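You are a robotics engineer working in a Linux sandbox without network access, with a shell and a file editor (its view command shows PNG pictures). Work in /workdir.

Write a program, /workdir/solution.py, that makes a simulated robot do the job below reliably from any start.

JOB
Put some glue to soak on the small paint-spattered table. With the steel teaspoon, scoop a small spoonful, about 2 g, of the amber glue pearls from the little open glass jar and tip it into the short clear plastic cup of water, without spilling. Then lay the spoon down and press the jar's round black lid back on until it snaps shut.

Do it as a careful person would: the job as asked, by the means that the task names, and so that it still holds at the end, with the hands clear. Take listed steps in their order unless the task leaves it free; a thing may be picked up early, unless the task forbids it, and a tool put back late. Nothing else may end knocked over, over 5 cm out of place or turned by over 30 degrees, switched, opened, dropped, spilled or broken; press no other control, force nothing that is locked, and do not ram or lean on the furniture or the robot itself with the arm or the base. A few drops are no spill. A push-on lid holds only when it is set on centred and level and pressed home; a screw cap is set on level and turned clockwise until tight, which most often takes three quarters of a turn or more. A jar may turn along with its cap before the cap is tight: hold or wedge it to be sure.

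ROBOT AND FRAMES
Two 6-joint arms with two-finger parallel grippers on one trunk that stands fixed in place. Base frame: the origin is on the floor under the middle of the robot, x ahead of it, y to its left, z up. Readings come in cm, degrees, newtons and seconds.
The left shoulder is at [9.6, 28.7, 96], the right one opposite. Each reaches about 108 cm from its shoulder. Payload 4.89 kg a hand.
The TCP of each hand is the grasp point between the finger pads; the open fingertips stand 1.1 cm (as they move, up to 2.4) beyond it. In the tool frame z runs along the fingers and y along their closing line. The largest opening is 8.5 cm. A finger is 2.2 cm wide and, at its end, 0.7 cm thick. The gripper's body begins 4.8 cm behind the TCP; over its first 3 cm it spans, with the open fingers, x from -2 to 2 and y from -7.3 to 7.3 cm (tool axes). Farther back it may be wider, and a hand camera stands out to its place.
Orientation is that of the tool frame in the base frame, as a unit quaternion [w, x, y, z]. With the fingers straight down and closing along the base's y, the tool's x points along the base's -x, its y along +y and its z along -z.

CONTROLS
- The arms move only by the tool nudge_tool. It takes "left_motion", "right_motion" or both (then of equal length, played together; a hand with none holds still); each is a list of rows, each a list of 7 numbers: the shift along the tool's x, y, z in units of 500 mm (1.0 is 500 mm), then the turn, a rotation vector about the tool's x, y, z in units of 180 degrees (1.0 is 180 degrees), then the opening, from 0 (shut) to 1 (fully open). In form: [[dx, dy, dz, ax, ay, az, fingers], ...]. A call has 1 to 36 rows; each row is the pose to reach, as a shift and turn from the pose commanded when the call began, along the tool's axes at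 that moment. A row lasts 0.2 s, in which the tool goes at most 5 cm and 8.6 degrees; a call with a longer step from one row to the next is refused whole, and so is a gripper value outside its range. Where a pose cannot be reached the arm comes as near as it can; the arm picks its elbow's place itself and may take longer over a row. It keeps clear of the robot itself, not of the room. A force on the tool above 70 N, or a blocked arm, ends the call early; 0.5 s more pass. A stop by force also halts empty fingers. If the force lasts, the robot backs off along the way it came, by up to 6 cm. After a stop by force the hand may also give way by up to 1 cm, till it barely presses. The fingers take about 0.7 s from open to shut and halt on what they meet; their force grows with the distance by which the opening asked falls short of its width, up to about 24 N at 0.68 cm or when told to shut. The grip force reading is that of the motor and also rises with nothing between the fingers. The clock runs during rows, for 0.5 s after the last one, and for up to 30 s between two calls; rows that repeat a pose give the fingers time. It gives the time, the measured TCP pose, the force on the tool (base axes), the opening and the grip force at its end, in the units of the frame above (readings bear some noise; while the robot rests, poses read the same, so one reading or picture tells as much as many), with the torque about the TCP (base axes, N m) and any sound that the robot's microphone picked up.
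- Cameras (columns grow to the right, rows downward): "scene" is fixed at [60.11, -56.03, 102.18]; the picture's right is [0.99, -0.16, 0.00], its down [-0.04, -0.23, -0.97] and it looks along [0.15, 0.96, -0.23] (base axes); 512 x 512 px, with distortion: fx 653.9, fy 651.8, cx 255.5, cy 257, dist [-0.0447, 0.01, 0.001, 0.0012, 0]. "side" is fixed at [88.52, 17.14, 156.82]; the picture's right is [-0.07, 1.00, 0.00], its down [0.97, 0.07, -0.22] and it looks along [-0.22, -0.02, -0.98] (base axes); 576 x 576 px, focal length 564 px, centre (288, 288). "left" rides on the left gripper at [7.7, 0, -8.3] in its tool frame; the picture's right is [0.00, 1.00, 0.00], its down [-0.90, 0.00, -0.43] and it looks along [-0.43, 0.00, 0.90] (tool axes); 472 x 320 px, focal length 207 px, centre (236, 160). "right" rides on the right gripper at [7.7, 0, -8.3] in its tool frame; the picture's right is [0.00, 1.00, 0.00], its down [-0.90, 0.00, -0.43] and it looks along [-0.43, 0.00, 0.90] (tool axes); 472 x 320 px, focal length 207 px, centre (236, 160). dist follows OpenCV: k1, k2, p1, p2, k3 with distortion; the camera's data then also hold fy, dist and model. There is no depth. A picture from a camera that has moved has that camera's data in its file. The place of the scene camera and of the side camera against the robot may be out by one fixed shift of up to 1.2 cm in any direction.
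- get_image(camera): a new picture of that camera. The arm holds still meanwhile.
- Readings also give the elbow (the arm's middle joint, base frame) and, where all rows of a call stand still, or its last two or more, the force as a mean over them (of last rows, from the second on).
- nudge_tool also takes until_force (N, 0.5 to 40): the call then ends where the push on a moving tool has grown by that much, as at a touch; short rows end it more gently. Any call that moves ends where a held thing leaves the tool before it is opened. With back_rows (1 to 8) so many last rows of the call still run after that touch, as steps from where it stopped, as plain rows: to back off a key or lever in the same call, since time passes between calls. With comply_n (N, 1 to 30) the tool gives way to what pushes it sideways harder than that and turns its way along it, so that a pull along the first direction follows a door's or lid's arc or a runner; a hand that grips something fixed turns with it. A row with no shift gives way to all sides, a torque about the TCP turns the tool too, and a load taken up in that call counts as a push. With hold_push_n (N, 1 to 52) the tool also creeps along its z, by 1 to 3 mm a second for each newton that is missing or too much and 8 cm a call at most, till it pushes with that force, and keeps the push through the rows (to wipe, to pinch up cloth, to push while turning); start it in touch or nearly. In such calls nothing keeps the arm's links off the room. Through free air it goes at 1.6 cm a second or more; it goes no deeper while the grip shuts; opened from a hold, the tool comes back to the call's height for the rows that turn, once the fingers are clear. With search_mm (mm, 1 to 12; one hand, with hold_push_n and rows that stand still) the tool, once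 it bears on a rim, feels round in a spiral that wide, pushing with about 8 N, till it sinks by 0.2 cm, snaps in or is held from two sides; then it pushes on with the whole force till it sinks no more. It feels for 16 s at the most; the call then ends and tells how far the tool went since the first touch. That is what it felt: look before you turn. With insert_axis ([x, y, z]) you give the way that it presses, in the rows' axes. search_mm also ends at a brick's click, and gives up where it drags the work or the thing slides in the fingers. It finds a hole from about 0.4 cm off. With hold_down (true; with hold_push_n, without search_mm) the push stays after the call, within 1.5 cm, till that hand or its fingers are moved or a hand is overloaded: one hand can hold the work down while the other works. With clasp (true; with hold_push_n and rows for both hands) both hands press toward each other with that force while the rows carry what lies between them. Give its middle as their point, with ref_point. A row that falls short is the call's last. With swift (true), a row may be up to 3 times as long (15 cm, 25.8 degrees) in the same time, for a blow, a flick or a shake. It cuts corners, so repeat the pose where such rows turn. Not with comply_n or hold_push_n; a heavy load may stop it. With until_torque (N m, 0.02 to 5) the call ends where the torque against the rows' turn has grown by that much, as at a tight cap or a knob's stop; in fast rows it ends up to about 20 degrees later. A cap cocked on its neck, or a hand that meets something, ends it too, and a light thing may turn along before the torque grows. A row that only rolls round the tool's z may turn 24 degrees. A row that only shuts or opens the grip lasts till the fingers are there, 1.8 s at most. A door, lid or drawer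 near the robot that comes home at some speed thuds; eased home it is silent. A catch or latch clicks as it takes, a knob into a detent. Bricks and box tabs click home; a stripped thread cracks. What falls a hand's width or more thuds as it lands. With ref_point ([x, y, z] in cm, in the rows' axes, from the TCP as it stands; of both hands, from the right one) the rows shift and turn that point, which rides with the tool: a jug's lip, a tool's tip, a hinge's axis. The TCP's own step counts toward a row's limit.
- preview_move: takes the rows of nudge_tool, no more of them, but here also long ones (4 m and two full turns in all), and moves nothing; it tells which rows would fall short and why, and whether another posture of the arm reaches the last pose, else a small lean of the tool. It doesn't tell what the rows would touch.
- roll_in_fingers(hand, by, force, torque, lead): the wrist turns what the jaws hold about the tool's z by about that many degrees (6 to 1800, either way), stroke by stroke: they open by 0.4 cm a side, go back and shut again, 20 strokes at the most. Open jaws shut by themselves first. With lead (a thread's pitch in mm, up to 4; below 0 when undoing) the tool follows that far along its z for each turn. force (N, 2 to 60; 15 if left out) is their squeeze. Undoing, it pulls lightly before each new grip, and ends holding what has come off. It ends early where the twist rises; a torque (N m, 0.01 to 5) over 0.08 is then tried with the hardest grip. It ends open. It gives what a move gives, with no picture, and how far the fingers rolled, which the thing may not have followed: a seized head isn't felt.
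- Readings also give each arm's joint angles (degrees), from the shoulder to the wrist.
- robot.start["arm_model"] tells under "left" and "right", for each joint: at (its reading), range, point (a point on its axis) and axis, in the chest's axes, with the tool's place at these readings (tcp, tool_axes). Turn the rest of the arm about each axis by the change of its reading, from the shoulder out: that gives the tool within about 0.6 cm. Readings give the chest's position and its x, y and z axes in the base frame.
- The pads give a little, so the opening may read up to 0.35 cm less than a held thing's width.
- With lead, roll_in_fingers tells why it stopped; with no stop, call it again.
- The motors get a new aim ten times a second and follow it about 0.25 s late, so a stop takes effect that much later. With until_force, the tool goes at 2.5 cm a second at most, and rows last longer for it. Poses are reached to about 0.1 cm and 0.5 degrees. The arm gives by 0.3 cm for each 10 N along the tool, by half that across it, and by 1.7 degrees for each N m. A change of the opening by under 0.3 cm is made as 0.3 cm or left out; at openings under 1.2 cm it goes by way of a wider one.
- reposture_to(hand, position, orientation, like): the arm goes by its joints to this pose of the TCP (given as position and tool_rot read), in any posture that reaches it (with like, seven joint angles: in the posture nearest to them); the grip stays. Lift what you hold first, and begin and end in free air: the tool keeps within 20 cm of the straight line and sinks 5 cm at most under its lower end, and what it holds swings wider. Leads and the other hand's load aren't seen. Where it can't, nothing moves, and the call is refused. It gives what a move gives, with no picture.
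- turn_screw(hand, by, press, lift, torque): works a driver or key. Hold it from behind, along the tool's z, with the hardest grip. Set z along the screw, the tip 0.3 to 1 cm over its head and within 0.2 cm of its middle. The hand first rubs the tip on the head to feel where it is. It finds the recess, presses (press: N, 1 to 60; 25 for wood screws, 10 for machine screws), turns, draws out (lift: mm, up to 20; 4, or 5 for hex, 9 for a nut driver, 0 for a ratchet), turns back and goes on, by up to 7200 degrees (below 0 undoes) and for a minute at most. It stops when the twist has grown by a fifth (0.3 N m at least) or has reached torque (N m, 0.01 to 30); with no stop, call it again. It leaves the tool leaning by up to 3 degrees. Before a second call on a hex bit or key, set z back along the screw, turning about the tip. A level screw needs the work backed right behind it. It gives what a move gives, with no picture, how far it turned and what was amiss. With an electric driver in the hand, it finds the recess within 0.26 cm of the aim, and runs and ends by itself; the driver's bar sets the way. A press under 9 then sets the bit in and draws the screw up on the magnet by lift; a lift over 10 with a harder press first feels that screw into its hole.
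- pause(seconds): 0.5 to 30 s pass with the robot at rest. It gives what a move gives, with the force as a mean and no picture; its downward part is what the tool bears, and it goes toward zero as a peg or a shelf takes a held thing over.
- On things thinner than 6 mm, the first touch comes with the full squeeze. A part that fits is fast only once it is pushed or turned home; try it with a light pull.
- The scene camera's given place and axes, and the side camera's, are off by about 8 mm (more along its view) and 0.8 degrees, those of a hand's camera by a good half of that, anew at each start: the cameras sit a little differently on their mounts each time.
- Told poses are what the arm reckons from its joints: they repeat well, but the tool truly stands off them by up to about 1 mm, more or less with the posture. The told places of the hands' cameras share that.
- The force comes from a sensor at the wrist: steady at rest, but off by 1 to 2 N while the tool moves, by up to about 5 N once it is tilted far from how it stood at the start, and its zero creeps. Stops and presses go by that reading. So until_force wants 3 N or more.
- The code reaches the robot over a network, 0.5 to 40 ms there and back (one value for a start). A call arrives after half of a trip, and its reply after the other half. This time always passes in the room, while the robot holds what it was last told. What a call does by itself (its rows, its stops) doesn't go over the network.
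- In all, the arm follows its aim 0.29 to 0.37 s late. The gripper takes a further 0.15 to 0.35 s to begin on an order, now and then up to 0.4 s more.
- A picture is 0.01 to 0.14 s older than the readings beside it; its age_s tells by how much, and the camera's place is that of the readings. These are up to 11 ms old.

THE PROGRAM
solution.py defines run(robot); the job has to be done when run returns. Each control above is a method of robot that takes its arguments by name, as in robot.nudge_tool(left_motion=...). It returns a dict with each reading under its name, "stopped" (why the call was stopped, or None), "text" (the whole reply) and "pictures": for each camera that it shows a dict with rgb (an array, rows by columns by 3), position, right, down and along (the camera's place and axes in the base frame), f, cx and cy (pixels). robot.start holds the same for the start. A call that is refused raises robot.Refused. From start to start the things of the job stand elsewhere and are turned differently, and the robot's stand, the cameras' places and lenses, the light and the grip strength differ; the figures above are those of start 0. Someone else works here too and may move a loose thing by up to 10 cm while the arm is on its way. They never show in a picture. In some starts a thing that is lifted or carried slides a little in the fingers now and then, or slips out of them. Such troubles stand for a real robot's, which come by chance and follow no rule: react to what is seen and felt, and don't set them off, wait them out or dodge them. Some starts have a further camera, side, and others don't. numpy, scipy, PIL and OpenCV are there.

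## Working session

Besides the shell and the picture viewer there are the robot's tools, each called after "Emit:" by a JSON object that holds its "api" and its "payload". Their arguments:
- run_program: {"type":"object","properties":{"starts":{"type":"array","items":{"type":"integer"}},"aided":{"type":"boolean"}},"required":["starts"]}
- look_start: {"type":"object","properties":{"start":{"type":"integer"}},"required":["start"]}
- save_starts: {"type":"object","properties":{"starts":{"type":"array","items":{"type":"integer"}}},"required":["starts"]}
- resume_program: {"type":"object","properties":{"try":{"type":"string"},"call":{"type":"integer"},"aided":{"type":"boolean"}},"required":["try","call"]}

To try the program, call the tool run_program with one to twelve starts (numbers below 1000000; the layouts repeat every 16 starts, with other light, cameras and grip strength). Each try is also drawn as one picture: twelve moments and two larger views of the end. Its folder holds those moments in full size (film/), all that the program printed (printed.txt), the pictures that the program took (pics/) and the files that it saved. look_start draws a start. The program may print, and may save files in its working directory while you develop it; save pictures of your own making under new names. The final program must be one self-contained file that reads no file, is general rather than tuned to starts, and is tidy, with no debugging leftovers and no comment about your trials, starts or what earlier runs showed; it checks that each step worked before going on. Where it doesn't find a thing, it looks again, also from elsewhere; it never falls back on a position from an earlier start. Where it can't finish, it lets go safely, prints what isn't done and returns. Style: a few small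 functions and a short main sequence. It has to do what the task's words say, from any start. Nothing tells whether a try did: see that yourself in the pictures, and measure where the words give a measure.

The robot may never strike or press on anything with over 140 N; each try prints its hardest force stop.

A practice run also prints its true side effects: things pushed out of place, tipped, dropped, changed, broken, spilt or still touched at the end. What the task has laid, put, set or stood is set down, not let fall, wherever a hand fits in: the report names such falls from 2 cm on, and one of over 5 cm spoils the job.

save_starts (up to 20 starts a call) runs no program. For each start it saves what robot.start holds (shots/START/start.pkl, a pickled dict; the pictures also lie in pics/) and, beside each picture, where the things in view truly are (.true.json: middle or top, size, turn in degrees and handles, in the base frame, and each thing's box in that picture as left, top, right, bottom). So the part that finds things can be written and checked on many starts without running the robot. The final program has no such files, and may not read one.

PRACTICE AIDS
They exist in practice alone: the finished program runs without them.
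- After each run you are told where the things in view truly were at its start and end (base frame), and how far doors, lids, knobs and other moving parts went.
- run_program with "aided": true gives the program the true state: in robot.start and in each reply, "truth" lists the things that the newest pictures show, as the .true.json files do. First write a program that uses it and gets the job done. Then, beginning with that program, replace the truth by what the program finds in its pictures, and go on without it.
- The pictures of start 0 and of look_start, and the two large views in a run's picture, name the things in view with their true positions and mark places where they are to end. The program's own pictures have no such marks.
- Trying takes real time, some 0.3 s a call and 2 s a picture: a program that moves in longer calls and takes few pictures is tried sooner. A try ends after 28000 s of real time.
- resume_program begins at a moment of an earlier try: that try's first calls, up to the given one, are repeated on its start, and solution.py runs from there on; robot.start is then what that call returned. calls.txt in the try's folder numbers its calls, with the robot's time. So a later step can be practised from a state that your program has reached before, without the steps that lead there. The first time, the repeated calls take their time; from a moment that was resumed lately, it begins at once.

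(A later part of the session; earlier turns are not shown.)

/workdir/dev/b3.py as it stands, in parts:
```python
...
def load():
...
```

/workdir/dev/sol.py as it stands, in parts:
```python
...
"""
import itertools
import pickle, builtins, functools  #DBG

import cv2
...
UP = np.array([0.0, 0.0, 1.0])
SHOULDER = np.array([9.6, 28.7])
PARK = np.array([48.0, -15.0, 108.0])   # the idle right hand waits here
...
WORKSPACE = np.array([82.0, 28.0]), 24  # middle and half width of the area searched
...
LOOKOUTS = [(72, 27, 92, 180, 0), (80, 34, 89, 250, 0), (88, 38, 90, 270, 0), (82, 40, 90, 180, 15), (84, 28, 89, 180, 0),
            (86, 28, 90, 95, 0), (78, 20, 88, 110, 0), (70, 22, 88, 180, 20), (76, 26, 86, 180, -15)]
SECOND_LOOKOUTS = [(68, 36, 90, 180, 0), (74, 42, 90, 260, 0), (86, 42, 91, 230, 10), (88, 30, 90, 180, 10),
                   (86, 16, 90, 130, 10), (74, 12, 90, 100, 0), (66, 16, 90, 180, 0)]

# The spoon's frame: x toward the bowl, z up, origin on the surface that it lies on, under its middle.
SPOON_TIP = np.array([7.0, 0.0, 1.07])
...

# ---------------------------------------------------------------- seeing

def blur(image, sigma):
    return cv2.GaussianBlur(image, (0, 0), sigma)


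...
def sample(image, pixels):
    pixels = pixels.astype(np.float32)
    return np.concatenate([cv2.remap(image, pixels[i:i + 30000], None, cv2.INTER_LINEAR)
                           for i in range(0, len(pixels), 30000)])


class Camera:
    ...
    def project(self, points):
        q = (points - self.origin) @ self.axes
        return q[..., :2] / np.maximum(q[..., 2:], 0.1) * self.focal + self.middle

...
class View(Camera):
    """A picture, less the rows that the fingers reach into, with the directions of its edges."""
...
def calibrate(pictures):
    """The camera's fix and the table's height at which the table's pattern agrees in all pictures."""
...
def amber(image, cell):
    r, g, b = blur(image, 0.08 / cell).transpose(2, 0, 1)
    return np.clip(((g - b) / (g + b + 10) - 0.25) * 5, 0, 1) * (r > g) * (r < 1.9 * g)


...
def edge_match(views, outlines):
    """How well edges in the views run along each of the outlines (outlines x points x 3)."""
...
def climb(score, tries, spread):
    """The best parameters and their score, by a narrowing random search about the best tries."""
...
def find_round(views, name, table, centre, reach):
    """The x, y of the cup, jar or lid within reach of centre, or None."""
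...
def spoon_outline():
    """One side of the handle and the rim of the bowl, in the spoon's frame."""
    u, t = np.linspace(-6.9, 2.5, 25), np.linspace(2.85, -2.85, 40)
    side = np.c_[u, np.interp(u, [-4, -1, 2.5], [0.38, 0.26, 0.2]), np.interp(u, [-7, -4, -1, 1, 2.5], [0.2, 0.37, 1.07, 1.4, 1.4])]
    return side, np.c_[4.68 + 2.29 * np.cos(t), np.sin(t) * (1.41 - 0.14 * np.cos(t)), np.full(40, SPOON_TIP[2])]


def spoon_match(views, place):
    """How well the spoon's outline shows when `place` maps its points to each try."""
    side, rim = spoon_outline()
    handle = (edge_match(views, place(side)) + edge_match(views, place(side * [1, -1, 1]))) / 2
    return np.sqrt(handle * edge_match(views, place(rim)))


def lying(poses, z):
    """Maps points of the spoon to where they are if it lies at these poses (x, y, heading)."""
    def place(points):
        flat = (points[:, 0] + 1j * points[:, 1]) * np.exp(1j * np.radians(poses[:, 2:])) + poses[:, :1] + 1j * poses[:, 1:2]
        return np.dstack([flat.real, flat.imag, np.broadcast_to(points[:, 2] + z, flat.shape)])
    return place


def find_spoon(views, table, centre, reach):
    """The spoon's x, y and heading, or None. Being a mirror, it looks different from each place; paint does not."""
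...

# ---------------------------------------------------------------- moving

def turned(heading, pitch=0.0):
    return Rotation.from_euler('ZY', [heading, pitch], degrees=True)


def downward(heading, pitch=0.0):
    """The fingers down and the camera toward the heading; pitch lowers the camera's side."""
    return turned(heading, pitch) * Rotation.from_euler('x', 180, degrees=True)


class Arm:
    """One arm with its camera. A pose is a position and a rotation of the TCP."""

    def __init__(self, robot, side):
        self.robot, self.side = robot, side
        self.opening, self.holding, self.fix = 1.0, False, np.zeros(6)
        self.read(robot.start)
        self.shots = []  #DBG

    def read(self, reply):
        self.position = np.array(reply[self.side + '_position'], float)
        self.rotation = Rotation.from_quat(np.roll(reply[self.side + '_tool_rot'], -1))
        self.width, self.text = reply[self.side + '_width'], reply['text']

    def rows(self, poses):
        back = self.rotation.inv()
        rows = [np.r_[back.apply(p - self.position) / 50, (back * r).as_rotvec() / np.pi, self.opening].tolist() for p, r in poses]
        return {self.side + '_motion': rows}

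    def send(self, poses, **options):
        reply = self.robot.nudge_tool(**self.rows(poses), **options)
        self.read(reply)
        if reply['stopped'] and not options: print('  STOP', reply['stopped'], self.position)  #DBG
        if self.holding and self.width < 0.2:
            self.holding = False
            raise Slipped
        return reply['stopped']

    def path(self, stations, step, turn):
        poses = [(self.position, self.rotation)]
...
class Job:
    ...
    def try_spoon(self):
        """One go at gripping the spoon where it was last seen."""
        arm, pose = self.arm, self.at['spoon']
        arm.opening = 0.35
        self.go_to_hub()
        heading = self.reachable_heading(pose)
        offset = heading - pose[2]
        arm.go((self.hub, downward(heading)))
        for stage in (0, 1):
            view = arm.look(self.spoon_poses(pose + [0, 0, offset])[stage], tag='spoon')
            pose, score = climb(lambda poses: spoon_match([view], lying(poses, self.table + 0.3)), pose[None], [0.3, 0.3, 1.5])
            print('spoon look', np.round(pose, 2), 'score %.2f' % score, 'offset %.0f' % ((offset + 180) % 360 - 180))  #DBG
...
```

```bash
cd /workdir && cat dev/b3.py && cat dev/e5.py && cat dev/count2.py && cat dev/held.py && cat dev/shots.py && cat runs/023_start43/log.txt && cat runs/023_start41/log.txt && ls runs/023_start41 runs/023_start41/film
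```

```text
import sys,pickle,glob; sys.path.insert(0,'dev')
from sol import *
np.set_printoptions(suppress=True,precision=2,linewidth=200)
def load():
    D=[]
    for r in sorted(glob.glob('runs/024_*')):
        B,fix,z=pickle.load(open(r+'/bursts.pkl','rb'))
        tr=[]
        for tag,fr,grip in B:
            c=np.mean([f[2].inv().apply(np.array(f[4][0]['centre'])-f[1]) for f in fr],0)
            a=np.mean([f[4][0]['tilt']*(-1 if (r[-2:]=='33' and tag=='') else 1)-f[2].as_euler('ZYX',degrees=True)[1] for f in fr])
            tr.append(np.r_[c,a])
        tr=np.array(tr)
        for (tag,fr,grip),t in zip(B,tr):
            t=tr[np.abs(tr[:,0]-t[0])<.25].mean(0)
            D.append((r[-2:],tag,fr,fix,t))
    return D
def place(p,R,t):
    # spoon frame -> base, from centre in tool and pitch
    S=R*downward(0,-t[3]).inv()
    return lambda pts: p+R.apply(t[:3])+S.apply(pts-[0,0,.8])
if __name__=='__main__':
    acc={}
    u,v=np.meshgrid(np.arange(0,8,.02),np.arange(-2,2,.02),indexing='ij')
    for r,tag,fr,fix,t in load():
        if tag in('','cup'): continue
        V=np.array([f[0]['rgb'] for f in fr],np.float32).std(0).mean(2)
        cam=Camera(fr[-1][0],fix); px=cam.project(place(fr[-1][1],fr[-1][2],t)(np.c_[u.ravel(),v.ravel(),np.full(u.size,1.07)])).reshape(*u.shape,2)
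        acc.setdefault(r,[]).append(sample(V,px))
    ims=[]
    for r,a in acc.items():
        m=np.mean(a,0); im=np.dstack([np.clip(m*7,0,255).astype(np.uint8)]*3)
        side,rim=spoon_outline()
        for x,y,_ in np.vstack([rim,side,side*[1,-1,1]]): cv2.circle(im,(int((y+2)/.02),int(x/.02)),1,(0,0,255),-1)
        ims.append(im[::-1])
        g=np.gradient(blur(m.astype(np.float32),2),axis=1); xs=[2.2,2.5,2.75,3,3.5,4,4.5,5,5.5,6,6.4,6.7]
        L=np.array([g[int(x/.02),:100].argmin()*.02-2 for x in xs]); Rr=np.array([g[int(x/.02),100:].argmax()*.02 for x in xs])
        gt=np.gradient(blur(m.astype(np.float32),2)[:,90:110].mean(1))
        print(r,'half',(Rr-L)/2,'mid %.2f'%np.median((Rr+L)/2),'tip',gt[300:].argmax()*.02+6)
    cv2.imwrite('v.png',cv2.resize(np.hstack(ims),None,fx=1.5,fy=1.5))

def run(robot):
    globals()['print'] = functools.partial(builtins.print, file=open('log.txt', 'w'), flush=True)
    Arm(robot, 'right').go((PARK, downward(180)))
    job = Job(robot); arm = job.arm; bursts = []
    def burst(tag=''):
        p, r = arm.position, arm.rotation; frames = []
        side = r.apply([0, 1, 0]); ahead = np.cross(side, UP) * -1
        for a, s in ((0, .7), (-.7, 0), (0, -.7), (0, 0)):
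            arm.go((p + a * ahead + s * side, r), step=.5)
            rep = robot.get_image(camera='left')
            frames.append((rep['pictures']['left'], arm.position, arm.rotation, arm.width, [t for t in (rep['truth']['things'] if isinstance(rep['truth'], dict) else rep['truth']) if t['name'] == 'teaspoon']))
        bursts.append((tag, frames, job.grip)); print(tag, arm.width, frames[-1][4])
        return 0
    job.see_held_spoon = burst
    try:
        job.find_things(); job.take_spoon()
        job.grip = job.grip[0], Rotation.from_euler('y', -1.5, degrees=True) * job.grip[1]
        jar = job.locate('jar', lambda xy: [(job.above(xy + [4, side], 15), downward(180)) for side in (-7, 7)])
        heading = job.tip_heading('jar', ['cup'], DIP + SWEEP); P = lambda path: job.tip_poses(jar, heading, path)
        arm.go(*P(CARRY)); burst('empty')
        arm.go(*P(DIP[:2])); print('touch', arm.feel(P(DIP)[2][0], step=.5))
        arm.go(*P(SWEEP), step=.5, turn=2.5)
        for pitch in (40, 44, 46, 48):
            arm.go(*P([(1.5, 4.0, pitch)]), step=1, turn=1.5)
            arm.go(*P([(1.5, 5.5, 25), (1.5, 7.5, 15)]), step=1, turn=3); burst('low%d' % pitch)
            if pitch in (40, 46):
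                arm.go(*P([(0, 8.5, 28)]), step=1, turn=3); burst('steep%d' % pitch)
            arm.go(*P([(1.5, 5.5, 25)]), step=1, turn=3)
        arm.go(*P(CARRY), step=1, turn=3)
        arm.go(*job.tip_poses(job.at['cup'], 180, CARRY), step=1.2, turn=3); burst('cup')
    except Slipped:
        print('SLIPPED', arm.text)
    finally:
        pickle.dump((bursts, arm.fix, job.table), open('bursts.pkl', 'wb'))
import sys,pickle; sys.path.insert(0,'dev')
from sol import *
sh,fix,z,bowls=pickle.load(open(sys.argv[1]+'/shots.pkl','rb'))
spots=eval(sys.argv[2]); ims=[]
for s,c in zip([s for s in sh if s[0]=='count'],spots):
    v=View(s[1],fix); X,Y=np.meshgrid(np.arange(-4.5,4.5,.01),np.arange(-2.4,2.4,.01),indexing='ij')
    uv=v.project(np.dstack([X+c[0],Y+c[1],np.full_like(X,66.5)])).astype(np.float32)
    ims.append(np.clip(255*(cv2.remap(s[1]['rgb'],uv,None,cv2.INTER_LANCZOS4)[...,::-1]/170)**.9,0,255).astype(np.uint8))
top=np.hstack(ims)
b=np.hstack([cv2.resize(np.clip(b[...,::-1]*1.5,0,255).astype(np.uint8),(480,305),interpolation=cv2.INTER_CUBIC) for b in bowls[-len(ims):]])
cv2.imwrite('v.png',np.vstack([top,b]))
import sys,pickle,numpy as np,cv2
rows=[]
for r in sys.argv[1:]:
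    sh=pickle.load(open(r+'/shots.pkl','rb'))[0]
    ims=[]
    for i,s in enumerate(sh):
        if s[0]=='held':
            im=(255*(s[1]['rgb'][...,::-1]/255)**.7).astype(np.uint8)[:230,186:286].copy()
            im=cv2.resize(im,None,fx=1.5,fy=1.5,interpolation=cv2.INTER_CUBIC); cv2.putText(im,'%s:%d'%(r[-2:],i),(2,340),0,.5,(0,255,255)); ims.append(im)
    ims=ims[:13]
    while len(ims)<13: ims.append(np.zeros_like(ims[0]))
    rows.append(np.hstack(ims))
cv2.imwrite('v.png',np.vstack(rows))
import sys,pickle,numpy as np,cv2
sh,fix,z,bowls=pickle.load(open(sys.argv[1]+'/shots.pkl','rb'))
tags=sys.argv[2].split(',') if len(sys.argv)>2 else None
ims=[]
for i,s in enumerate(sh):
    if (tags and s[0] not in tags) or (not tags and s[0]=='survey'): continue
    im=(255*(s[1]['rgb'][...,::-1]/255)**.75).astype(np.uint8).copy(); cv2.putText(im,'%d %s'%(i,s[0]),(4,310),0,.5,(0,255,255)); ims.append(im)
while len(ims)%4: ims.append(np.zeros_like(ims[0]))
cv2.imwrite('v.png',np.vstack([np.hstack(ims[i:i+4]) for i in range(0,len(ims),4)]))
fix [ 0.18 -0.03  0.76] [-0.15  0.07  0.03] 65.99
  spoon [ 94.43  38.64 347.59] score 0.82
(jar 0.29) (cup 0.41) (lid 0.32) spoon look [ 94.3   38.58 348.34] score 1.08 offset 0
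spoon look [ 94.26  38.72 346.84] score 0.93 offset 0
touch True [ 0.04 -0.02  0.07]
width 0.76
held [0.1 1.1 0.3] * 0.96/0.67 fill 0.03 0.76
(cup 0.35) locate cup [76.09 12.64] moved 0.01
(jar 0.42) locate jar [89.96  9.64] moved 0.08
held [ 0.2 -0.6  0.4] * 0.65/0.42 fill 0.00 0.76
scoop heading 210
pitch 38 held [-0.2 -1.7 -0.3]  0.58/0.32 fill 2.22 0.76
pitch 40 held [-0.3  2.9 -0.2]  0.58/0.26 fill 2.14 0.76
pitch 42 held [-0.3  0.5  0.4] * 0.60/0.24 fill 2.24 0.76
pitch 44 held [ 0.7  0.7 -0.4]  0.57/0.30 fill 2.02 0.76
pitch 46 held [ 0.3  5.  -0.2]  0.59/0.28 fill 1.85 0.76
pitch 48 held [ 0.8  0.9 -0.3]  0.54/0.30 fill 1.69 0.76
(cup 0.29) locate cup [76.09 12.61] moved 0.04
held [0.3 5.6 0. ] * 0.89/0.25 fill 1.10 0.76
held [-0.   0.5 -0.2]  1.02/0.93 fill 0.00 0.76
lay True [ 0.01 -0.01  0.09]
(lid 0.38) locate lid [93.01 18.92] moved 0.07
lid touch True [0.03 0.01 1.05] heading 205
width 7.25
(jar 0.37) locate jar [89.98  9.59] moved 0.05
set True [ 0.06 -0.    6.59] gap 4.97 heading 180 7.25
search 3 [-0.15  0.16  5.91] gap 4.29 False
top True 7.79
press 20 7.64 True
fix [ 0.08  0.33 -0.8 ] [0.41 0.02 0.14] 66.09
  spoon [ 88.26  32.83 227.81] score 1.11
(jar 0.40) (cup 0.39) (lid 0.38) spoon look [ 88.21  32.83 227.84] score 1.11 offset 0
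spoon look [ 88.23  32.88 228.1 ] score 1.02 offset 0
touch True [ 0.02 -0.01 -0.09]
width 0.81
held [ 0.1  1.  -0.1]  0.85/0.76 fill 0.01 0.81
(cup 0.33) locate cup [75.71 11.01] moved 0.02
(jar 0.43) locate jar [75.02 21.81] moved 0.08
held [0.  1.3 0.1]  0.78/0.75 fill 0.00 0.81
scoop heading 180
pitch 38 held [ 0.1  0.1 -0.3] * 0.61/0.34 fill 2.14 0.81
pitch 40 held [-0.1 -1.7 -0.1]  0.58/0.42 fill 2.11 0.81
pitch 42 held [-0.   1.4  0.1]  0.56/0.42 fill 1.91 0.81
pitch 44 held [-0.   0.7 -0. ]  0.55/0.45 fill 2.01 0.81
pitch 46 held [-0.   0.6 -0.3]  0.69/0.58 fill 1.26 0.81
(cup 0.34) locate cup [75.73 11.  ] moved 0.02
(jar 0.44) locate jar [75.02 21.82] moved 0.01
held [-0.1  0.1 -0.5] * 0.89/0.47 fill 0.01 0.81
scoop heading 180
pitch 38 held [0.1 0.3 0.2] * 0.61/0.35 fill 1.98 0.81
pitch 40 held [ 0.  -0.2 -0. ]  0.72/0.71 fill 1.79 0.81
pitch 42 held [ 0.   0.6 -0.4]  0.59/0.44 fill 1.92 0.81
pitch 44 held [ 0.  -0.2 -0.2]  0.70/0.66 fill 1.92 0.81
pitch 46 held [-0.   0.5 -0.3] * 0.71/0.46 fill 1.64 0.81
(cup 0.21) locate cup [75.65 10.94] moved 0.10
held [ 0.  -0.2  0.3] * 0.80/0.48 fill 1.58 0.81
held [ 0.   0.6 -0.1]  0.82/0.74 fill 0.00 0.81
lay True [-0.02  0.05  0.01]
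(lid 0.43) locate lid [87.99 18.83] moved 0.06
lid touch True [0.04 0.01 0.93] heading 180
width 7.23
(jar 0.44) locate jar [75.04 21.82] moved 0.02
set True [ 0.05 -0.02  6.57] gap 5.01 heading 145 7.23
search 3 [0.05 0.07 5.86] gap 4.30 False
top True 7.69
press 20 7.65 False
press 35 7.51 True
runs/023_start41:
calls.txt
film
film.png
log.txt
pics
printed.txt
shots.pkl
solution.py

runs/023_start41/film:
00_0s.png
01_19s.png
02_42s.png
03_59s.png
04_81s.png
05_93s.png
06_116s.png
07_133s.png
08_164s.png
09_198s.png
10_220s.png
11_255s.png
```

View /workdir/start0/pics/000_side.png

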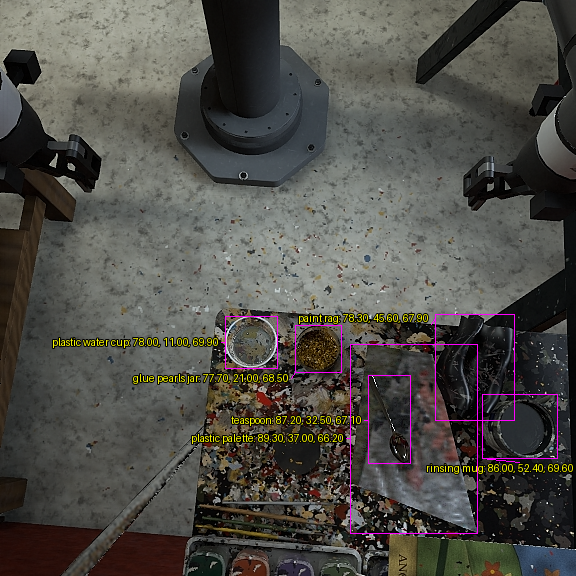

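```bash
cd /workdir && cat > /tmp/c.py <<'E'
import sys,pickle,numpy as np,cv2
ims=[]
for r in ('023_start41','023_start42','023_start44','023_start48'):
    sh=pickle.load(open('runs/%s/shots.pkl'%r,'rb'))[0]
    h=[s for s in sh if s[0]=='held'][-1]
    ims.append(cv2.resize((255*(h[1]['rgb'][40:260,126:346,::-1]/255)**.75).astype(np.uint8),None,fx=2,fy=2,interpolation=cv2.INTER_CUBIC))
cv2.imwrite('v.png',np.hstack(ims))
E
python3 /tmp/c.py; grep -n -i "snap\|sound" runs/023_start41/calls.txt | head -5
```

```text
(no output)
```

View /workdir/v.png

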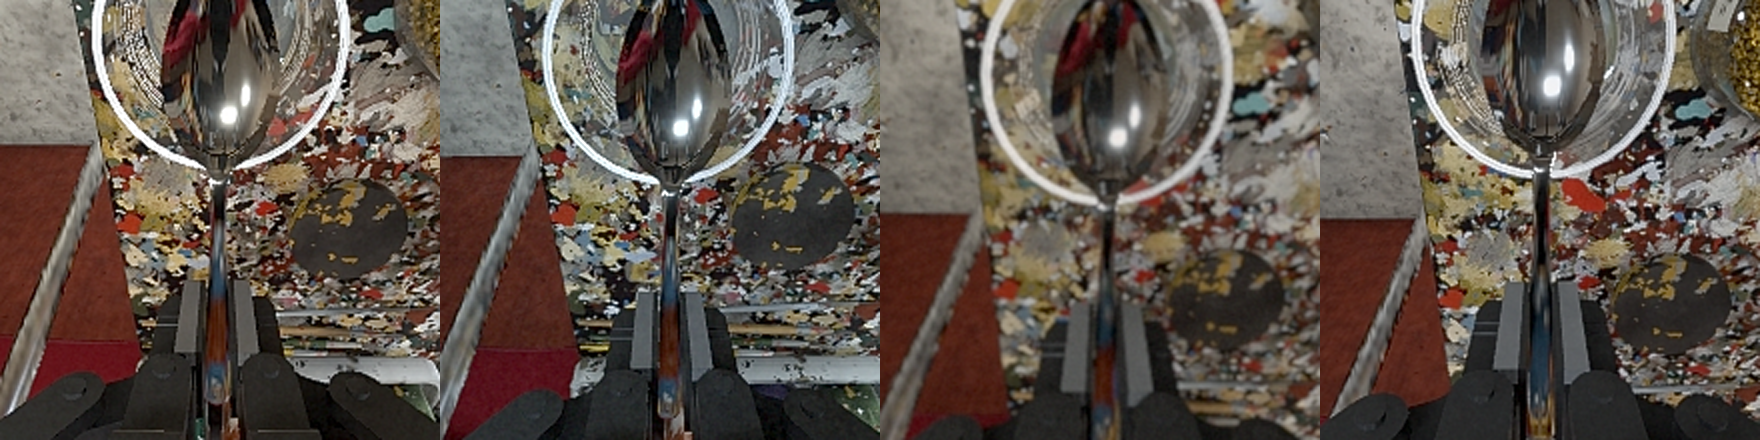

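```bash
cd /workdir && cp dev/sol.py dev/sol_v2.py && python3 - <<'E'
s=open('dev/sol.py').read()
head=s[:s.index('# ---------------------------------------------------------------- moving')]
a=head.index("# The spoon's frame"); b=head.index('# ---------------------------------------------------------------- seeing')
head=head[:a]+'''# The hand's largest step and turn per row.
BRISK, GENTLE, SLOW = (3.5, 7.0), (1.2, 3.0), (0.5, 2.5)

# The spoon's frame: x toward the bowl, z up, origin on the surface that it lies on, under its middle.
SPOON_TIP = np.array([7.0, 0.0, 1.07])
SPOON_GRIP = np.array([-2.2, 0.0, 2.5])
# Stations of the spoon's tip: distance beyond the vessel's middle, height over the table, pitch.
CARRY, CHECK, ENTER = (2.5, 10.5, 12), (1.5, 7.5, 15), (1.5, 5.5, 25)
DIP = [(0.0, 4.5, 50), (-0.3, 3.8, 60), (-0.3, 1.3, 60)]
SWEEP = [(1.0, 1.1, 50), (2.3, 1.3, 38), (2.3, 2.8, 28), (1.9, 4.0, 26)]
TIP_BACK = [CARRY, CHECK, ENTER, (0.0, 4.5, 50), (0.0, 4.5, 75), (0.0, 8.0, 50), CARRY]
POUR = [(0.0, 9.3, 20), (-0.3, 8.3, 35), (-0.3, 7.5, 50), (-0.3, 7.3, 65), (-0.3, 7.3, 80)]
WITHDRAW = [(0.0, 10, 60), (1.0, 11, 35), CARRY]
FILL = 1.3, 1.72                        # pearls reaching this far from the tip weigh about 2 g

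LID_RADIUS = 3.65
LID_SEATED = 4.66                       # the lid's lower edge is below this height once it has sunk over the jar's lip


class Unfinished(Exception):
    """A step of the job cannot be completed."""


'''+head[b:]
head=head.rstrip('\n')+'''


def spoon_in_hand(position, rotation, grips):
    """Maps points of the spoon to where they are if a hand at this pose holds it in these grips (slide, pitch, yaw)."""
    frames = (rotation * downward(0).inv() * Rotation.from_euler('YZ', grips[:, 1:], degrees=True)).as_matrix()
    return lambda points: position + (points - SPOON_GRIP - grips[:, None, :1] * [1, 0, 0]) @ frames.transpose(0, 2, 1)


def find_grip(view, change, position, rotation):
    """The held spoon's grip, or None. `change` tells how much each pixel varied as the hand swayed: the spoon's did not."""
    moving, rim, middle = change / (change + 15) * 3 - 1, spoon_outline()[1], np.array([4.7, 0, SPOON_TIP[2]])

    def fit(grips):
        def ring(size):
            return spoon_in_hand(position, rotation, grips)(middle + (rim - middle) * size)
        rise = [sample(moving, view.project(ring(0.98 + d))) - sample(moving, view.project(ring(0.98 - d))) for d in (0.04, 0.1, 0.25)]
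        return np.mean(rise, axis=(0, 2)) + edge_match([view], ring(0.98)) / 2

    tries = np.stack(np.meshgrid(np.arange(-1.6, 3.5, 0.2), np.arange(-20, 31, 2), [0]), axis=-1).reshape(-1, 3)
    grip, score = climb(fit, tries, [0.1, 1, 0.5])
    print('held', np.round(grip, 1), 'score %.2f' % score, end=' ')  #DBG
    return grip if score > 0.8 else None


def bowl_fill(view, place):
    """How far from the spoon's tip pearls fill the middle of its bowl."""
    along, across = np.meshgrid(np.arange(0.2, 3.4, 0.05), np.linspace(-0.6, 0.6, 25))
    points = place(SPOON_TIP + np.c_[-along.ravel(), across.ravel(), np.zeros(along.size)])
    pearls = amber(sample(view.rgb, view.project(points).reshape(*along.shape, 2)), 0.05)
    u, v = np.meshgrid(np.arange(-2.2, 2.2, 0.05), np.arange(-1.4, 1.4, 0.05))  #DBG
    BOWLS.append(sample(view.rgb, view.project(place(np.c_[u.ravel() + 4.8, v.ravel(), np.full(u.size, SPOON_TIP[2])])).reshape(*u.shape, 2)))  #DBG
    return 3.2 * np.minimum(2 * blur(pearls, 2), 1).mean()


def lid_slide(view, position, rotation, expected):
    """How far along the tool's x the held lid's front edge lies from where its expected middle puts it."""
    t = np.linspace(-0.9, 0.9, 40)
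    edge = expected + LID_RADIUS * np.c_[np.cos(t), np.sin(t), np.zeros(40)]
    slides = np.arange(-2, 2, 0.02)
    match = edge_match([view], position + (edge + slides[:, None, None] * [1, 0, 0]) @ rotation.as_matrix().T)
    print('lid slide %.2f score %.2f' % (slides[match.argmax()], match.max()))  #DBG
    return slides[match.argmax()] if match.max() > 0.55 else 0.0


'''
head=head.replace("import pickle, builtins, functools  #DBG\n","import pickle, builtins, functools; BOWLS = []  #DBG\n")
tail='''# ---------------------------------------------------------------- moving

def turned(heading, pitch=0.0):
    return Rotation.from_euler('ZY', [heading, pitch], degrees=True)


def downward(heading, pitch=0.0):
    """The fingers down and the camera toward the heading; pitch lowers the camera's side."""
    return turned(heading, pitch) * Rotation.from_euler('x', 180, degrees=True)


class Arm:
    """One arm with its camera. A pose is a position and a rotation of the TCP."""

    def __init__(self, robot, side):
        self.robot, self.side = robot, side
        self.opening, self.pace, self.fix = 1.0, BRISK, np.zeros(6)
        self.holding, self.held_width = None, 0.0
        self.read(robot.start)
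        self.shots = []  #DBG

    def read(self, reply):
        self.position = np.array(reply[self.side + '_position'], float)
        self.rotation = Rotation.from_quat(np.roll(reply[self.side + '_tool_rot'], -1))
        self.width, self.text = reply[self.side + '_width'], reply['text']
        if self.holding and self.width < self.held_width - 0.55:
            print('SLIPPED', self.holding, self.width, np.round(self.position, 1))  #DBG
            self.holding = None

    def rows(self, poses):
        back = self.rotation.inv()
        rows = [np.r_[back.apply(p - self.position) / 50, (back * r).as_rotvec() / np.pi, self.opening].tolist() for p, r in poses]
        return {self.side + '_motion': rows}

    def send(self, poses, **options):
        reply = self.robot.nudge_tool(**self.rows(poses), **options)
        self.read(reply)
        if reply['stopped'] and not options: print('  STOP', reply['stopped'], self.position)  #DBG
        return reply['stopped']

    def path(self, stations, step, turn):
        """Poses along straight lines through the stations, each with the number of stations passed before it."""
        p, r = self.position, self.rotation
        for passed, (position, rotation) in enumerate(stations):
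            twist = (r.inv() * rotation).as_rotvec()
            n = int(max(np.linalg.norm(position - p) / step, np.degrees(np.linalg.norm(twist)) / turn)) + 1
            yield from ((p + (position - p) * k / n, r * Rotation.from_rotvec(twist * k / n)) for k in range(1, n + 1))
            p, r = position, rotation
        yield p, r

    def go(self, *stations, pace=None):
        """Move through free air in straight lines. The way is finished even if the held thing slips out."""
        step, turn = pace or self.pace
        poses = list(self.path(stations, step, turn))
        while poses:
            part = poses[:min(36, int(170 / turn))]
            stopped = self.send(part)
            if stopped and 'left the tool' not in stopped:
                raise Unfinished('the arm was stopped: ' + stopped)
            if stopped:
                nearest = np.argmin([np.linalg.norm(p - self.position) + (r.inv() * self.rotation).magnitude() for p, r in part])
                poses = list(self.path([poses[nearest]], step, turn)) + poses[nearest + 1:]
            else:
                poses = poses[len(part):]

    def feel(self, position, force=4.0, step=0.3):
        """Move straight toward the position; True if something was touched on the way."""
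        step = max(step, np.linalg.norm(position - self.position) / 33)
        return bool(self.send(list(self.path([(position, self.rotation)], step, 5)), until_force=force))

    def rise(self, height, pace=None):
        self.go((self.position + height * UP, self.rotation), pace=pace)

    def fingers(self, opening):
        self.opening, self.holding = opening, None
        self.send([(self.position, self.rotation)] * 5)

    def grip(self, name, opening, least, most):
        """Close the fingers; True if they stop at a width between least and most."""
        self.fingers(opening)
        print('grip', name, self.width)  #DBG
        if least < self.width < most:
            self.holding, self.held_width = name, self.width
        return self.holding == name

    def press(self, force, **options):
        """Push along the fingers; True if a snap was heard."""
        self.send([(self.position, self.rotation)] * 10, hold_push_n=force, **options)
        if 'snap' in self.text: print(self.text, file=open('snap.txt', 'a'))  #DBG
        return 'snap' in self.text

    def reaches(self, *poses):
        return 'fall short' not in self.robot.preview_move(**self.rows(poses))['text']

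    def picture(self, tag=''):
        picture = self.robot.get_image(camera=self.side)['pictures'][self.side]
        self.shots.append((tag, picture, self.position, self.rotation, self.width))  #DBG
        return picture

    def look(self, *stations, tag='', pace=None):
        self.go(*stations, pace=pace)
        return View(self.picture(tag), self.fix)

    def sway_look(self):
        """The mean view of three pictures from a little apart, and how much each pixel changes among them."""
        position, rotation, pictures = self.position, self.rotation, []
        for sway in (0.7, -0.7, 0):
            self.go((position + rotation.apply([0, sway, 0]), rotation), pace=SLOW)
            pictures.append(self.picture('held' if sway == 0 else 'sway'))
        frames = np.float32([picture['rgb'] for picture in pictures])
        return View(dict(pictures[-1], rgb=frames.mean(axis=0)), self.fix), frames.std(axis=0).mean(axis=2)


# ---------------------------------------------------------------- the job

class Job:
    """The steps of the job. Each makes one attempt from whatever state it finds and returns whether that worked."""

    def __init__(self, robot):
        self.arm = Arm(robot, 'left')
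        self.table = None     # its height
        self.hub = None       # free air over the table, for large turns
        self.at = {}          # where the things stand, as far as known
        self.heading = {}     # the hand's heading for work at each of them
        self.grip = None      # slide, pitch and yaw of the held spoon
        self.bed = None       # x, y, heading and height of the spoon where it was picked up
        self.lid = None       # the middle of the held lid's underside in the tool's frame
        self.lid_bed = None   # the hand's pose when it gripped the lid

    def above(self, xy, height):
        return np.array([xy[0], xy[1], self.table + height])

    def go_to_hub(self):
        """Ends with the camera toward the shoulder, from where the wrist turns equally far both ways."""
        arm = self.arm
        if arm.position[2] < self.hub[2] - 1:
            arm.rise(self.hub[2] - arm.position[2])
        facing = np.angle(complex(*SHOULDER - self.hub[:2]), deg=True)
        arm.go((self.hub, arm.rotation), (self.hub, downward(facing)))

    def survey(self, *names):
        """Look over the table, from a second set of places too if need be, and note where the named things are."""
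        pictures = []
        if self.hub is not None:
            self.go_to_hub()
        for lookouts in (LOOKOUTS, SECOND_LOOKOUTS):
            for *position, heading, pitch in lookouts:
                self.arm.go((np.array(position, float), downward(heading, pitch)))
                pictures.append(self.arm.picture('survey'))
            if self.table is None:
                self.arm.fix, self.table = calibrate(pictures)
                print('fix', np.round(self.arm.fix[:3], 2), np.round(np.degrees(self.arm.fix[3:]), 2), round(self.table, 2))  #DBG
            views = [View(picture, self.arm.fix) for picture in pictures[-len(lookouts):]]
            for name in names:
                self.at[name] = (find_spoon(views, self.table, *WORKSPACE) if name == 'spoon' else
                                 find_round(views, name, self.table, *WORKSPACE))
            names = [name for name in names if self.at[name] is None]
            if not names:
                return
        raise Unfinished('not found: ' + ', '.join(names))

    def find_things(self):
        self.survey('spoon', 'jar', 'cup', 'lid')
        self.hub = self.above([np.mean([place[0] for place in self.at.values()]) - 2, self.at['spoon'][1] - 2], 13)
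        return True

    def locate(self, name, stations):
        """Look at a round thing from the stations(xy), following it until it is seen where it is expected."""
        for _ in range(5):
            views = [self.arm.look(pose, tag=name) for pose in stations(self.at[name])]
            found = find_round(views, name, self.table, self.at[name], 3)
            if found is None:
                found = find_round(views, name, self.table, self.at[name], 12)
            if found is None:
                self.survey(name)
                continue
            moved, self.at[name] = np.linalg.norm(found - self.at[name]), found
            print('locate', name, np.round(found, 2), 'moved %.2f' % moved)  #DBG
            if moved < 1:
                return found
        raise Unfinished('the %s does not stay in view' % name)

    def aim(self, name, others, footprint, gap, poses):
        """Choose the heading for work at a thing: the poses() in reach, the footprint a gap clear of the other things."""
        def cost(heading):
            points = complex(*self.at[name]) + footprint * np.exp(1j * np.radians(heading))
            return abs(heading - 180) / 60 - min([gap] + [np.abs(points - complex(*self.at[other])).min() for other in others])

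        for self.heading[name] in sorted(range(100, 261, 5), key=cost):
            if self.arm.reaches(*poses()):
                print('aim', name, self.heading[name])  #DBG
                return
        raise Unfinished('the %s is out of reach' % name)

    # ---- spoon

    def spoon_poses(self, pose):
        """Two looking poses over a spoon and the pose to grip it in. The wrist leans away from the back of the table."""
        x, y, heading = pose
        grip = self.above((x, y), 0.3) + turned(heading).apply(SPOON_GRIP)
        upright = downward(heading, -2 - 7 * np.cos(np.radians(heading)))
        leaning = Rotation.from_euler('y', -20, degrees=True) * downward(heading)
        return [(grip + leaning.apply([0, 0, -back]), leaning) for back in (10, 4.5)] + [(grip, upright)]

    def wrist_offset(self, pose):
        """The least turn away from the spoon's heading that the wrist can make from the hub."""
        for offset in (0, -3, 3, -6, 6, -9, 9, -12, 12):
            headings = pose[2] + offset + np.array([-2, 2])
            if all(self.arm.reaches((self.hub, downward(h)), *self.spoon_poses((*pose[:2], h))) for h in headings):
                return np.array([0, 0, offset])
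        raise Unfinished('the spoon is out of reach')

    def leave_spoon_place(self, pose):
        self.arm.rise(1.5, SLOW)
        self.arm.go(*self.spoon_poses(pose)[1::-1], pace=GENTLE)
        self.go_to_hub()

    def take_spoon(self):
        arm = self.arm
        if arm.holding:
            return True
        arm.opening, arm.pace = 0.35, BRISK
        if 'spoon' not in self.at:
            self.survey('spoon')
        pose = self.at.pop('spoon')
        self.go_to_hub()
        offset = self.wrist_offset(pose)
        arm.go((self.hub, downward(pose[2] + offset[2])))
        for stage in (0, 1):
            view = arm.look(self.spoon_poses(pose + offset)[stage], tag='spoon')
            pose, score = climb(lambda poses: spoon_match([view], lying(poses, self.table + 0.3)), pose[None], [0.3, 0.3, 1.5])
            print('spoon look', np.round(pose, 2), 'score %.2f' % score, 'offset', offset[2])  #DBG
            if score < 0.45:
                arm.go(self.spoon_poses(pose + offset)[0])
                return False
        grip, upright = self.spoon_poses(pose + offset)[2]
        arm.go((grip + 1.2 * UP, upright), pace=GENTLE)
        if arm.feel(grip - 1.2 * UP) and arm.position[2] < grip[2] + 0.4:
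            print('touch', np.round(arm.position - grip, 2))  #DBG
            arm.rise(0.15)
            if arm.grip('spoon', 0, 0.55, 1.2):
                self.bed = pose + offset, arm.position[2] - SPOON_GRIP[2]
            else:
                arm.fingers(0.35)
        self.leave_spoon_place(pose + offset)
        return arm.holding and self.see_held_spoon() is not None

    def see_held_spoon(self):
        """Measure how the spoon sits in the fingers. Returns the fill of its bowl, or None if it is not seen there."""
        arm = self.arm
        view, change = arm.sway_look()
        grip = find_grip(view, change, arm.position, arm.rotation)
        if grip is None or not arm.holding:
            print('no spoon', arm.width)  #DBG
            return None
        self.grip = grip
        fill = bowl_fill(view, spoon_in_hand(arm.position, arm.rotation, grip[None]))  #DBG
        print('fill %.2f' % fill, arm.width); return fill  #DBG
        return bowl_fill(view, spoon_in_hand(arm.position, arm.rotation, grip[None]))

    def hand_pose(self, tip, heading, pitch):
        """The TCP's pose that brings the tip of the held spoon to a point."""
        frame = turned(heading, pitch)
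        tool = Rotation.from_euler('YZ', self.grip[1:], degrees=True).inv() * downward(0)
        return tip + frame.apply(SPOON_GRIP + [self.grip[0], 0, 0] - SPOON_TIP), frame * tool

    def tip_poses(self, name, path):
        """TCP poses that lead the tip of the held spoon along a path over a vessel."""
        heading = self.heading[name]
        return [self.hand_pose(self.above(self.at[name], height) + turned(heading).apply([ahead, 0, 0]), heading, pitch)
                for ahead, height, pitch in path]

    def lead_tip(self, name, path, pace=GENTLE):
        if self.arm.holding:
            self.arm.go(*self.tip_poses(name, path), pace=pace)

    def scoop(self):
        """One stroke through the pearls; what is too much is tipped back, a little at a time."""
        arm = self.arm
        self.locate('cup', lambda xy: [(self.above(xy + [3, 7], 18), downward(180))])
        self.locate('jar', lambda xy: [(self.above(xy + [4, side], 15), downward(180)) for side in (-7, 7)])
        self.aim('jar', ['cup'], np.arange(-13, 17), 9, lambda: self.tip_poses('jar', DIP + SWEEP))
        self.lead_tip('jar', [CARRY], BRISK)
        if self.see_held_spoon() is None:
            return False
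        if self.grip[0] > 0.9 or not -12 < self.grip[1] < 20:
            print('REGRIP')  #DBG
            self.lay_spoon()
            return False
        arm.pace = GENTLE
        self.lead_tip('jar', [CARRY, CHECK, ENTER] + DIP[:-1])
        self.lead_tip('jar', DIP[-1:] + SWEEP, SLOW)
        for pitch in range(38, 60, 2):
            self.lead_tip('jar', [(0.5, 4.5, pitch)], (1.0, 1.5))
            self.lead_tip('jar', [ENTER, CHECK])
            print('pitch', pitch, end=' ')  #DBG
            fill = self.see_held_spoon()
            if fill is None or fill < FILL[1]:
                break
            self.lead_tip('jar', [ENTER])
        self.lead_tip('jar', [CARRY])
        return fill is not None and FILL[0] < fill < FILL[1]

    def pour(self):
        self.aim('cup', [], np.zeros(1), 0, lambda: self.tip_poses('cup', POUR + WITHDRAW))
        self.locate('cup', lambda xy: self.tip_poses('cup', [CARRY]))
        fill = self.see_held_spoon()
        if fill is None or fill < FILL[0] - 0.3:
            return False
        for _ in range(3):
            self.lead_tip('cup', POUR, (0.7, 3.0))
            self.lead_tip('cup', WITHDRAW)
            if (self.see_held_spoon() or 0) < 0.15:
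                self.arm.pace = BRISK
                return True
        raise Unfinished('pearls cling to the spoon')

    def tip_back(self):
        """Return to the jar whatever the spoon may hold."""
        if self.arm.pace == GENTLE:
            self.lead_tip('jar', TIP_BACK)
            self.arm.pace = BRISK

    def spoon_glue(self):
        if self.take_spoon() and self.scoop() and self.pour():
            return True
        self.tip_back()
        return False

    def lay_spoon(self):
        """Lay the spoon where it was picked up, and look that it lies there."""
        arm = self.arm
        if not self.take_spoon():
            return False
        pose, level = self.bed
        self.go_to_hub()
        arm.go((self.hub, downward(pose[2])), self.spoon_poses(pose)[0])
        self.see_held_spoon()
        arm.go(self.spoon_poses(pose)[1], pace=GENTLE)
        rest, rotation = self.hand_pose(np.r_[pose[:2], level] + turned(pose[2]).apply(SPOON_TIP), pose[2], 0)
        arm.go((rest + 1.2 * UP, rotation), pace=GENTLE)
        held = arm.holding
        touched = held and arm.feel(rest - 1.2 * UP, force=3)
        print('lay', touched, np.round(arm.position - rest, 2))  #DBG
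        arm.fingers(0.35)
        arm.rise(1.5, SLOW)
        view = arm.look(self.spoon_poses(pose)[1], tag='laid', pace=GENTLE)
        found, score = climb(lambda poses: spoon_match([view], lying(poses, self.table + 0.3)), pose[None], [0.3, 0.3, 3])
        print('laid', np.round(found, 2), 'score %.2f' % score)  #DBG
        arm.go(self.spoon_poses(pose)[0], pace=GENTLE)
        self.go_to_hub()
        if score > 0.45:
            self.at['spoon'] = found
        return held and score > 0.45

    # ---- lid

    def lid_pose(self, name, height, back=0.0):
        """The hand upright over a thing, or so far back from it."""
        rotation = downward(self.heading[name])
        return self.above(self.at[name], height) - rotation.apply([back, 0, 0]), rotation

    def aim_lid(self, name, others, height):
        self.aim(name, others, 1j * np.arange(-7.5, 8), 6.5, lambda: [self.lid_pose(name, h) for h in (12, height)])

    def take_lid(self):
        arm = self.arm
        if arm.holding:
            return True
        arm.opening = 1.0
        if 'lid' not in self.at:
            self.survey('lid')
        self.aim_lid('lid', ['jar', 'cup'], 1)
        self.locate('lid', lambda xy: [self.lid_pose('lid', 11, back=2)])
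        self.aim_lid('lid', ['jar', 'cup'], 1)
        arm.go(self.lid_pose('lid', 10))
        middle = self.above(self.at.pop('lid'), 0)
        if arm.feel(middle + 0.3 * UP) and arm.position[2] < self.table + 1.5:
            print('lid touch', np.round(arm.position - middle, 2))  #DBG
            arm.rise(0.6)
            if arm.grip('lid', 0.75, 2 * LID_RADIUS - 0.35, 2 * LID_RADIUS + 0.2):
                self.lid = arm.rotation.inv().apply(middle - arm.position) * [1, 0, 1]
                self.lid_bed = arm.position, arm.rotation
            else:
                arm.fingers(1.0)
        arm.rise(self.table + 11.5 - arm.position[2], GENTLE)
        return arm.holding

    def set_lid(self):
        """Set the lid on the jar and feel round until it has sunk over the lip."""
        arm = self.arm
        if not self.take_lid():
            return False
        self.aim_lid('jar', ['cup'], 5)
        self.locate('jar', lambda xy: [self.lid_pose('jar', 11.5, back=7)])
        slide = lid_slide(arm.look(self.lid_pose('jar', 11.5), tag='heldlid'), arm.position, arm.rotation, self.lid)
        back = self.lid[0] + (slide if abs(slide) > 0.3 else 0)
        if not arm.holding:
            return False
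        arm.go(self.lid_pose('jar', 11, back))
        arm.feel(self.lid_pose('jar', 5, back)[0], force=3, step=0.2)
        for search in (3, 3, 5, None):
            print('set', np.round(arm.position - self.above(self.at['jar'], 0), 2), 'gap %.2f' % (arm.position[2] - self.lid[2] - self.table), arm.width)  #DBG
            seated = arm.position[2] - self.lid[2] < self.table + LID_SEATED
            if seated or not arm.holding or not search:
                break
            arm.press(9, search_mm=search)
        if seated:
            self.at['jar'] = (arm.position + arm.rotation.apply([back, 0, 0]))[:2]
            arm.fingers(1.0)
        arm.rise(self.table + 11.5 - arm.position[2], GENTLE)
        return seated

    def press_lid(self):
        """Press the middle of the lid with shut fingers, no harder than it takes."""
        arm = self.arm
        arm.fingers(0)
        arm.go(self.lid_pose('jar', 9))
        snapped = arm.feel(self.lid_pose('jar', 6.5)[0]) and any(arm.press(force) for force in (20, 35, 50))
        print('press', snapped, np.round(arm.position[2] - self.table, 2))  #DBG
        arm.rise(6, GENTLE)
        return snapped

    def let_go(self):
        """Put down what the hand still holds and move clear of the things."""
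        arm = self.arm
        if arm.holding == 'spoon':
            self.tip_back()
            self.lay_spoon()
        if arm.holding == 'lid':
            position, rotation = self.lid_bed
            arm.go((position + 10 * UP, rotation))
            arm.feel(position - UP, force=3)
            arm.fingers(1.0)
        if self.hub is not None:
            self.go_to_hub()


def run(robot):
    globals()['print'] = functools.partial(builtins.print, file=open('log.txt', 'w'), flush=True)  #DBG
    job = Job(robot)
    steps = [('find the things', job.find_things, 1), ('put the glue to soak', job.spoon_glue, 12),
             ('lay the spoon down', job.lay_spoon, 3), ('set the lid on the jar', job.set_lid, 5),
             ('press the lid shut', job.press_lid, 3)]
    try:
        Arm(robot, 'right').go((PARK, downward(180)))
        while steps:
            _, step, attempts = steps[0]
            if not any(step() for _ in range(attempts)):
                raise Unfinished('no attempt worked')
            steps.pop(0)
        job.arm.look((job.above(job.at['jar'], 13), job.arm.rotation), tag='end')  #DBG
        for back in (7, 4): job.arm.look((job.above(job.at['cup'] + [back, 0], 14), downward(180)), (job.above(job.at['cup'] + [back, 0], 11.5), downward(180, 10)), tag='incup')  #DBG
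    except (Unfinished, robot.Refused) as problem:
        print('Not done: %s (%s).' % (', '.join(name for name, _, _ in steps), problem))
    finally:  #DBG
        pickle.dump((job.arm.shots, job.arm.fix, job.table, BOWLS), open('shots.pkl', 'wb'))  #DBG
    job.let_go()
'''
open('dev/sol.py','w').write(head+tail)
E
cp dev/sol.py solution.py && python3 -c "import solution" && python3 -m pyflakes solution.py 2>/dev/null; wc -l solution.py
```

```text
753 solution.py
```

```bash
cd /workdir && python3 - <<'E'
s=open('dev/sol.py').read()
def rep(a,b):
    global s
    assert s.count(a)==1,(a,s.count(a)); s=s.replace(a,b)
rep("import itertools\n","import contextlib\nimport itertools\n")
rep('''                self.bed = pose + offset, arm.position[2] - SPOON_GRIP[2]
''','''                self.grip = np.array([0, -upright.as_euler('ZYX', degrees=True)[1], 0])
                self.bed = self.bed or (pose + offset, arm.position[2] - SPOON_GRIP[2])
''')
rep('''        return arm.holding and self.see_held_spoon() is not None
''','''        if arm.holding: self.see_held_spoon()  #DBG
        return arm.holding
''')
rep('''        """Poses along straight lines through the stations, each with the number of stations passed before it."""
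        p, r = self.position, self.rotation
        for passed, (position, rotation) in enumerate(stations):
''','''        p, r = self.position, self.rotation
        for position, rotation in stations:
''')
rep("        arm.pace = GENTLE\n","        self.loaded, arm.pace = True, GENTLE\n")
rep("                self.arm.pace = BRISK\n                return True","                self.loaded, self.arm.pace = False, BRISK\n                return True")
rep('''        if self.arm.pace == GENTLE:
            self.lead_tip('jar', TIP_BACK)
            self.arm.pace = BRISK
''','''        if self.loaded:
            self.lead_tip('jar', TIP_BACK)
            self.loaded, self.arm.pace = False, BRISK
''')
rep("arm.opening, arm.pace = 0.35, BRISK","arm.opening = 0.35")
rep("        self.bed = None       # x, y, heading and height of the spoon where it was picked up\n","        self.loaded = False   # whether it may have pearls in it\n        self.bed = None       # its x, y, heading and its height where it was first picked up\n")
rep("arm.look(self.lid_pose('jar', 11.5), tag='heldlid')","arm.look(tag='heldlid')")
rep('''            seated = arm.position[2] - self.lid[2] < self.table + LID_SEATED
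''','''            seated = arm.holding and arm.position[2] - self.lid[2] < self.table + LID_SEATED
''')
rep("    job.let_go()\n","    with contextlib.suppress(Unfinished, robot.Refused):\n        job.let_go()\n")
open('dev/sol.py','w').write(s)
E
cp dev/sol.py solution.py && python3 -c "import solution"
```

```text
(no output)
```

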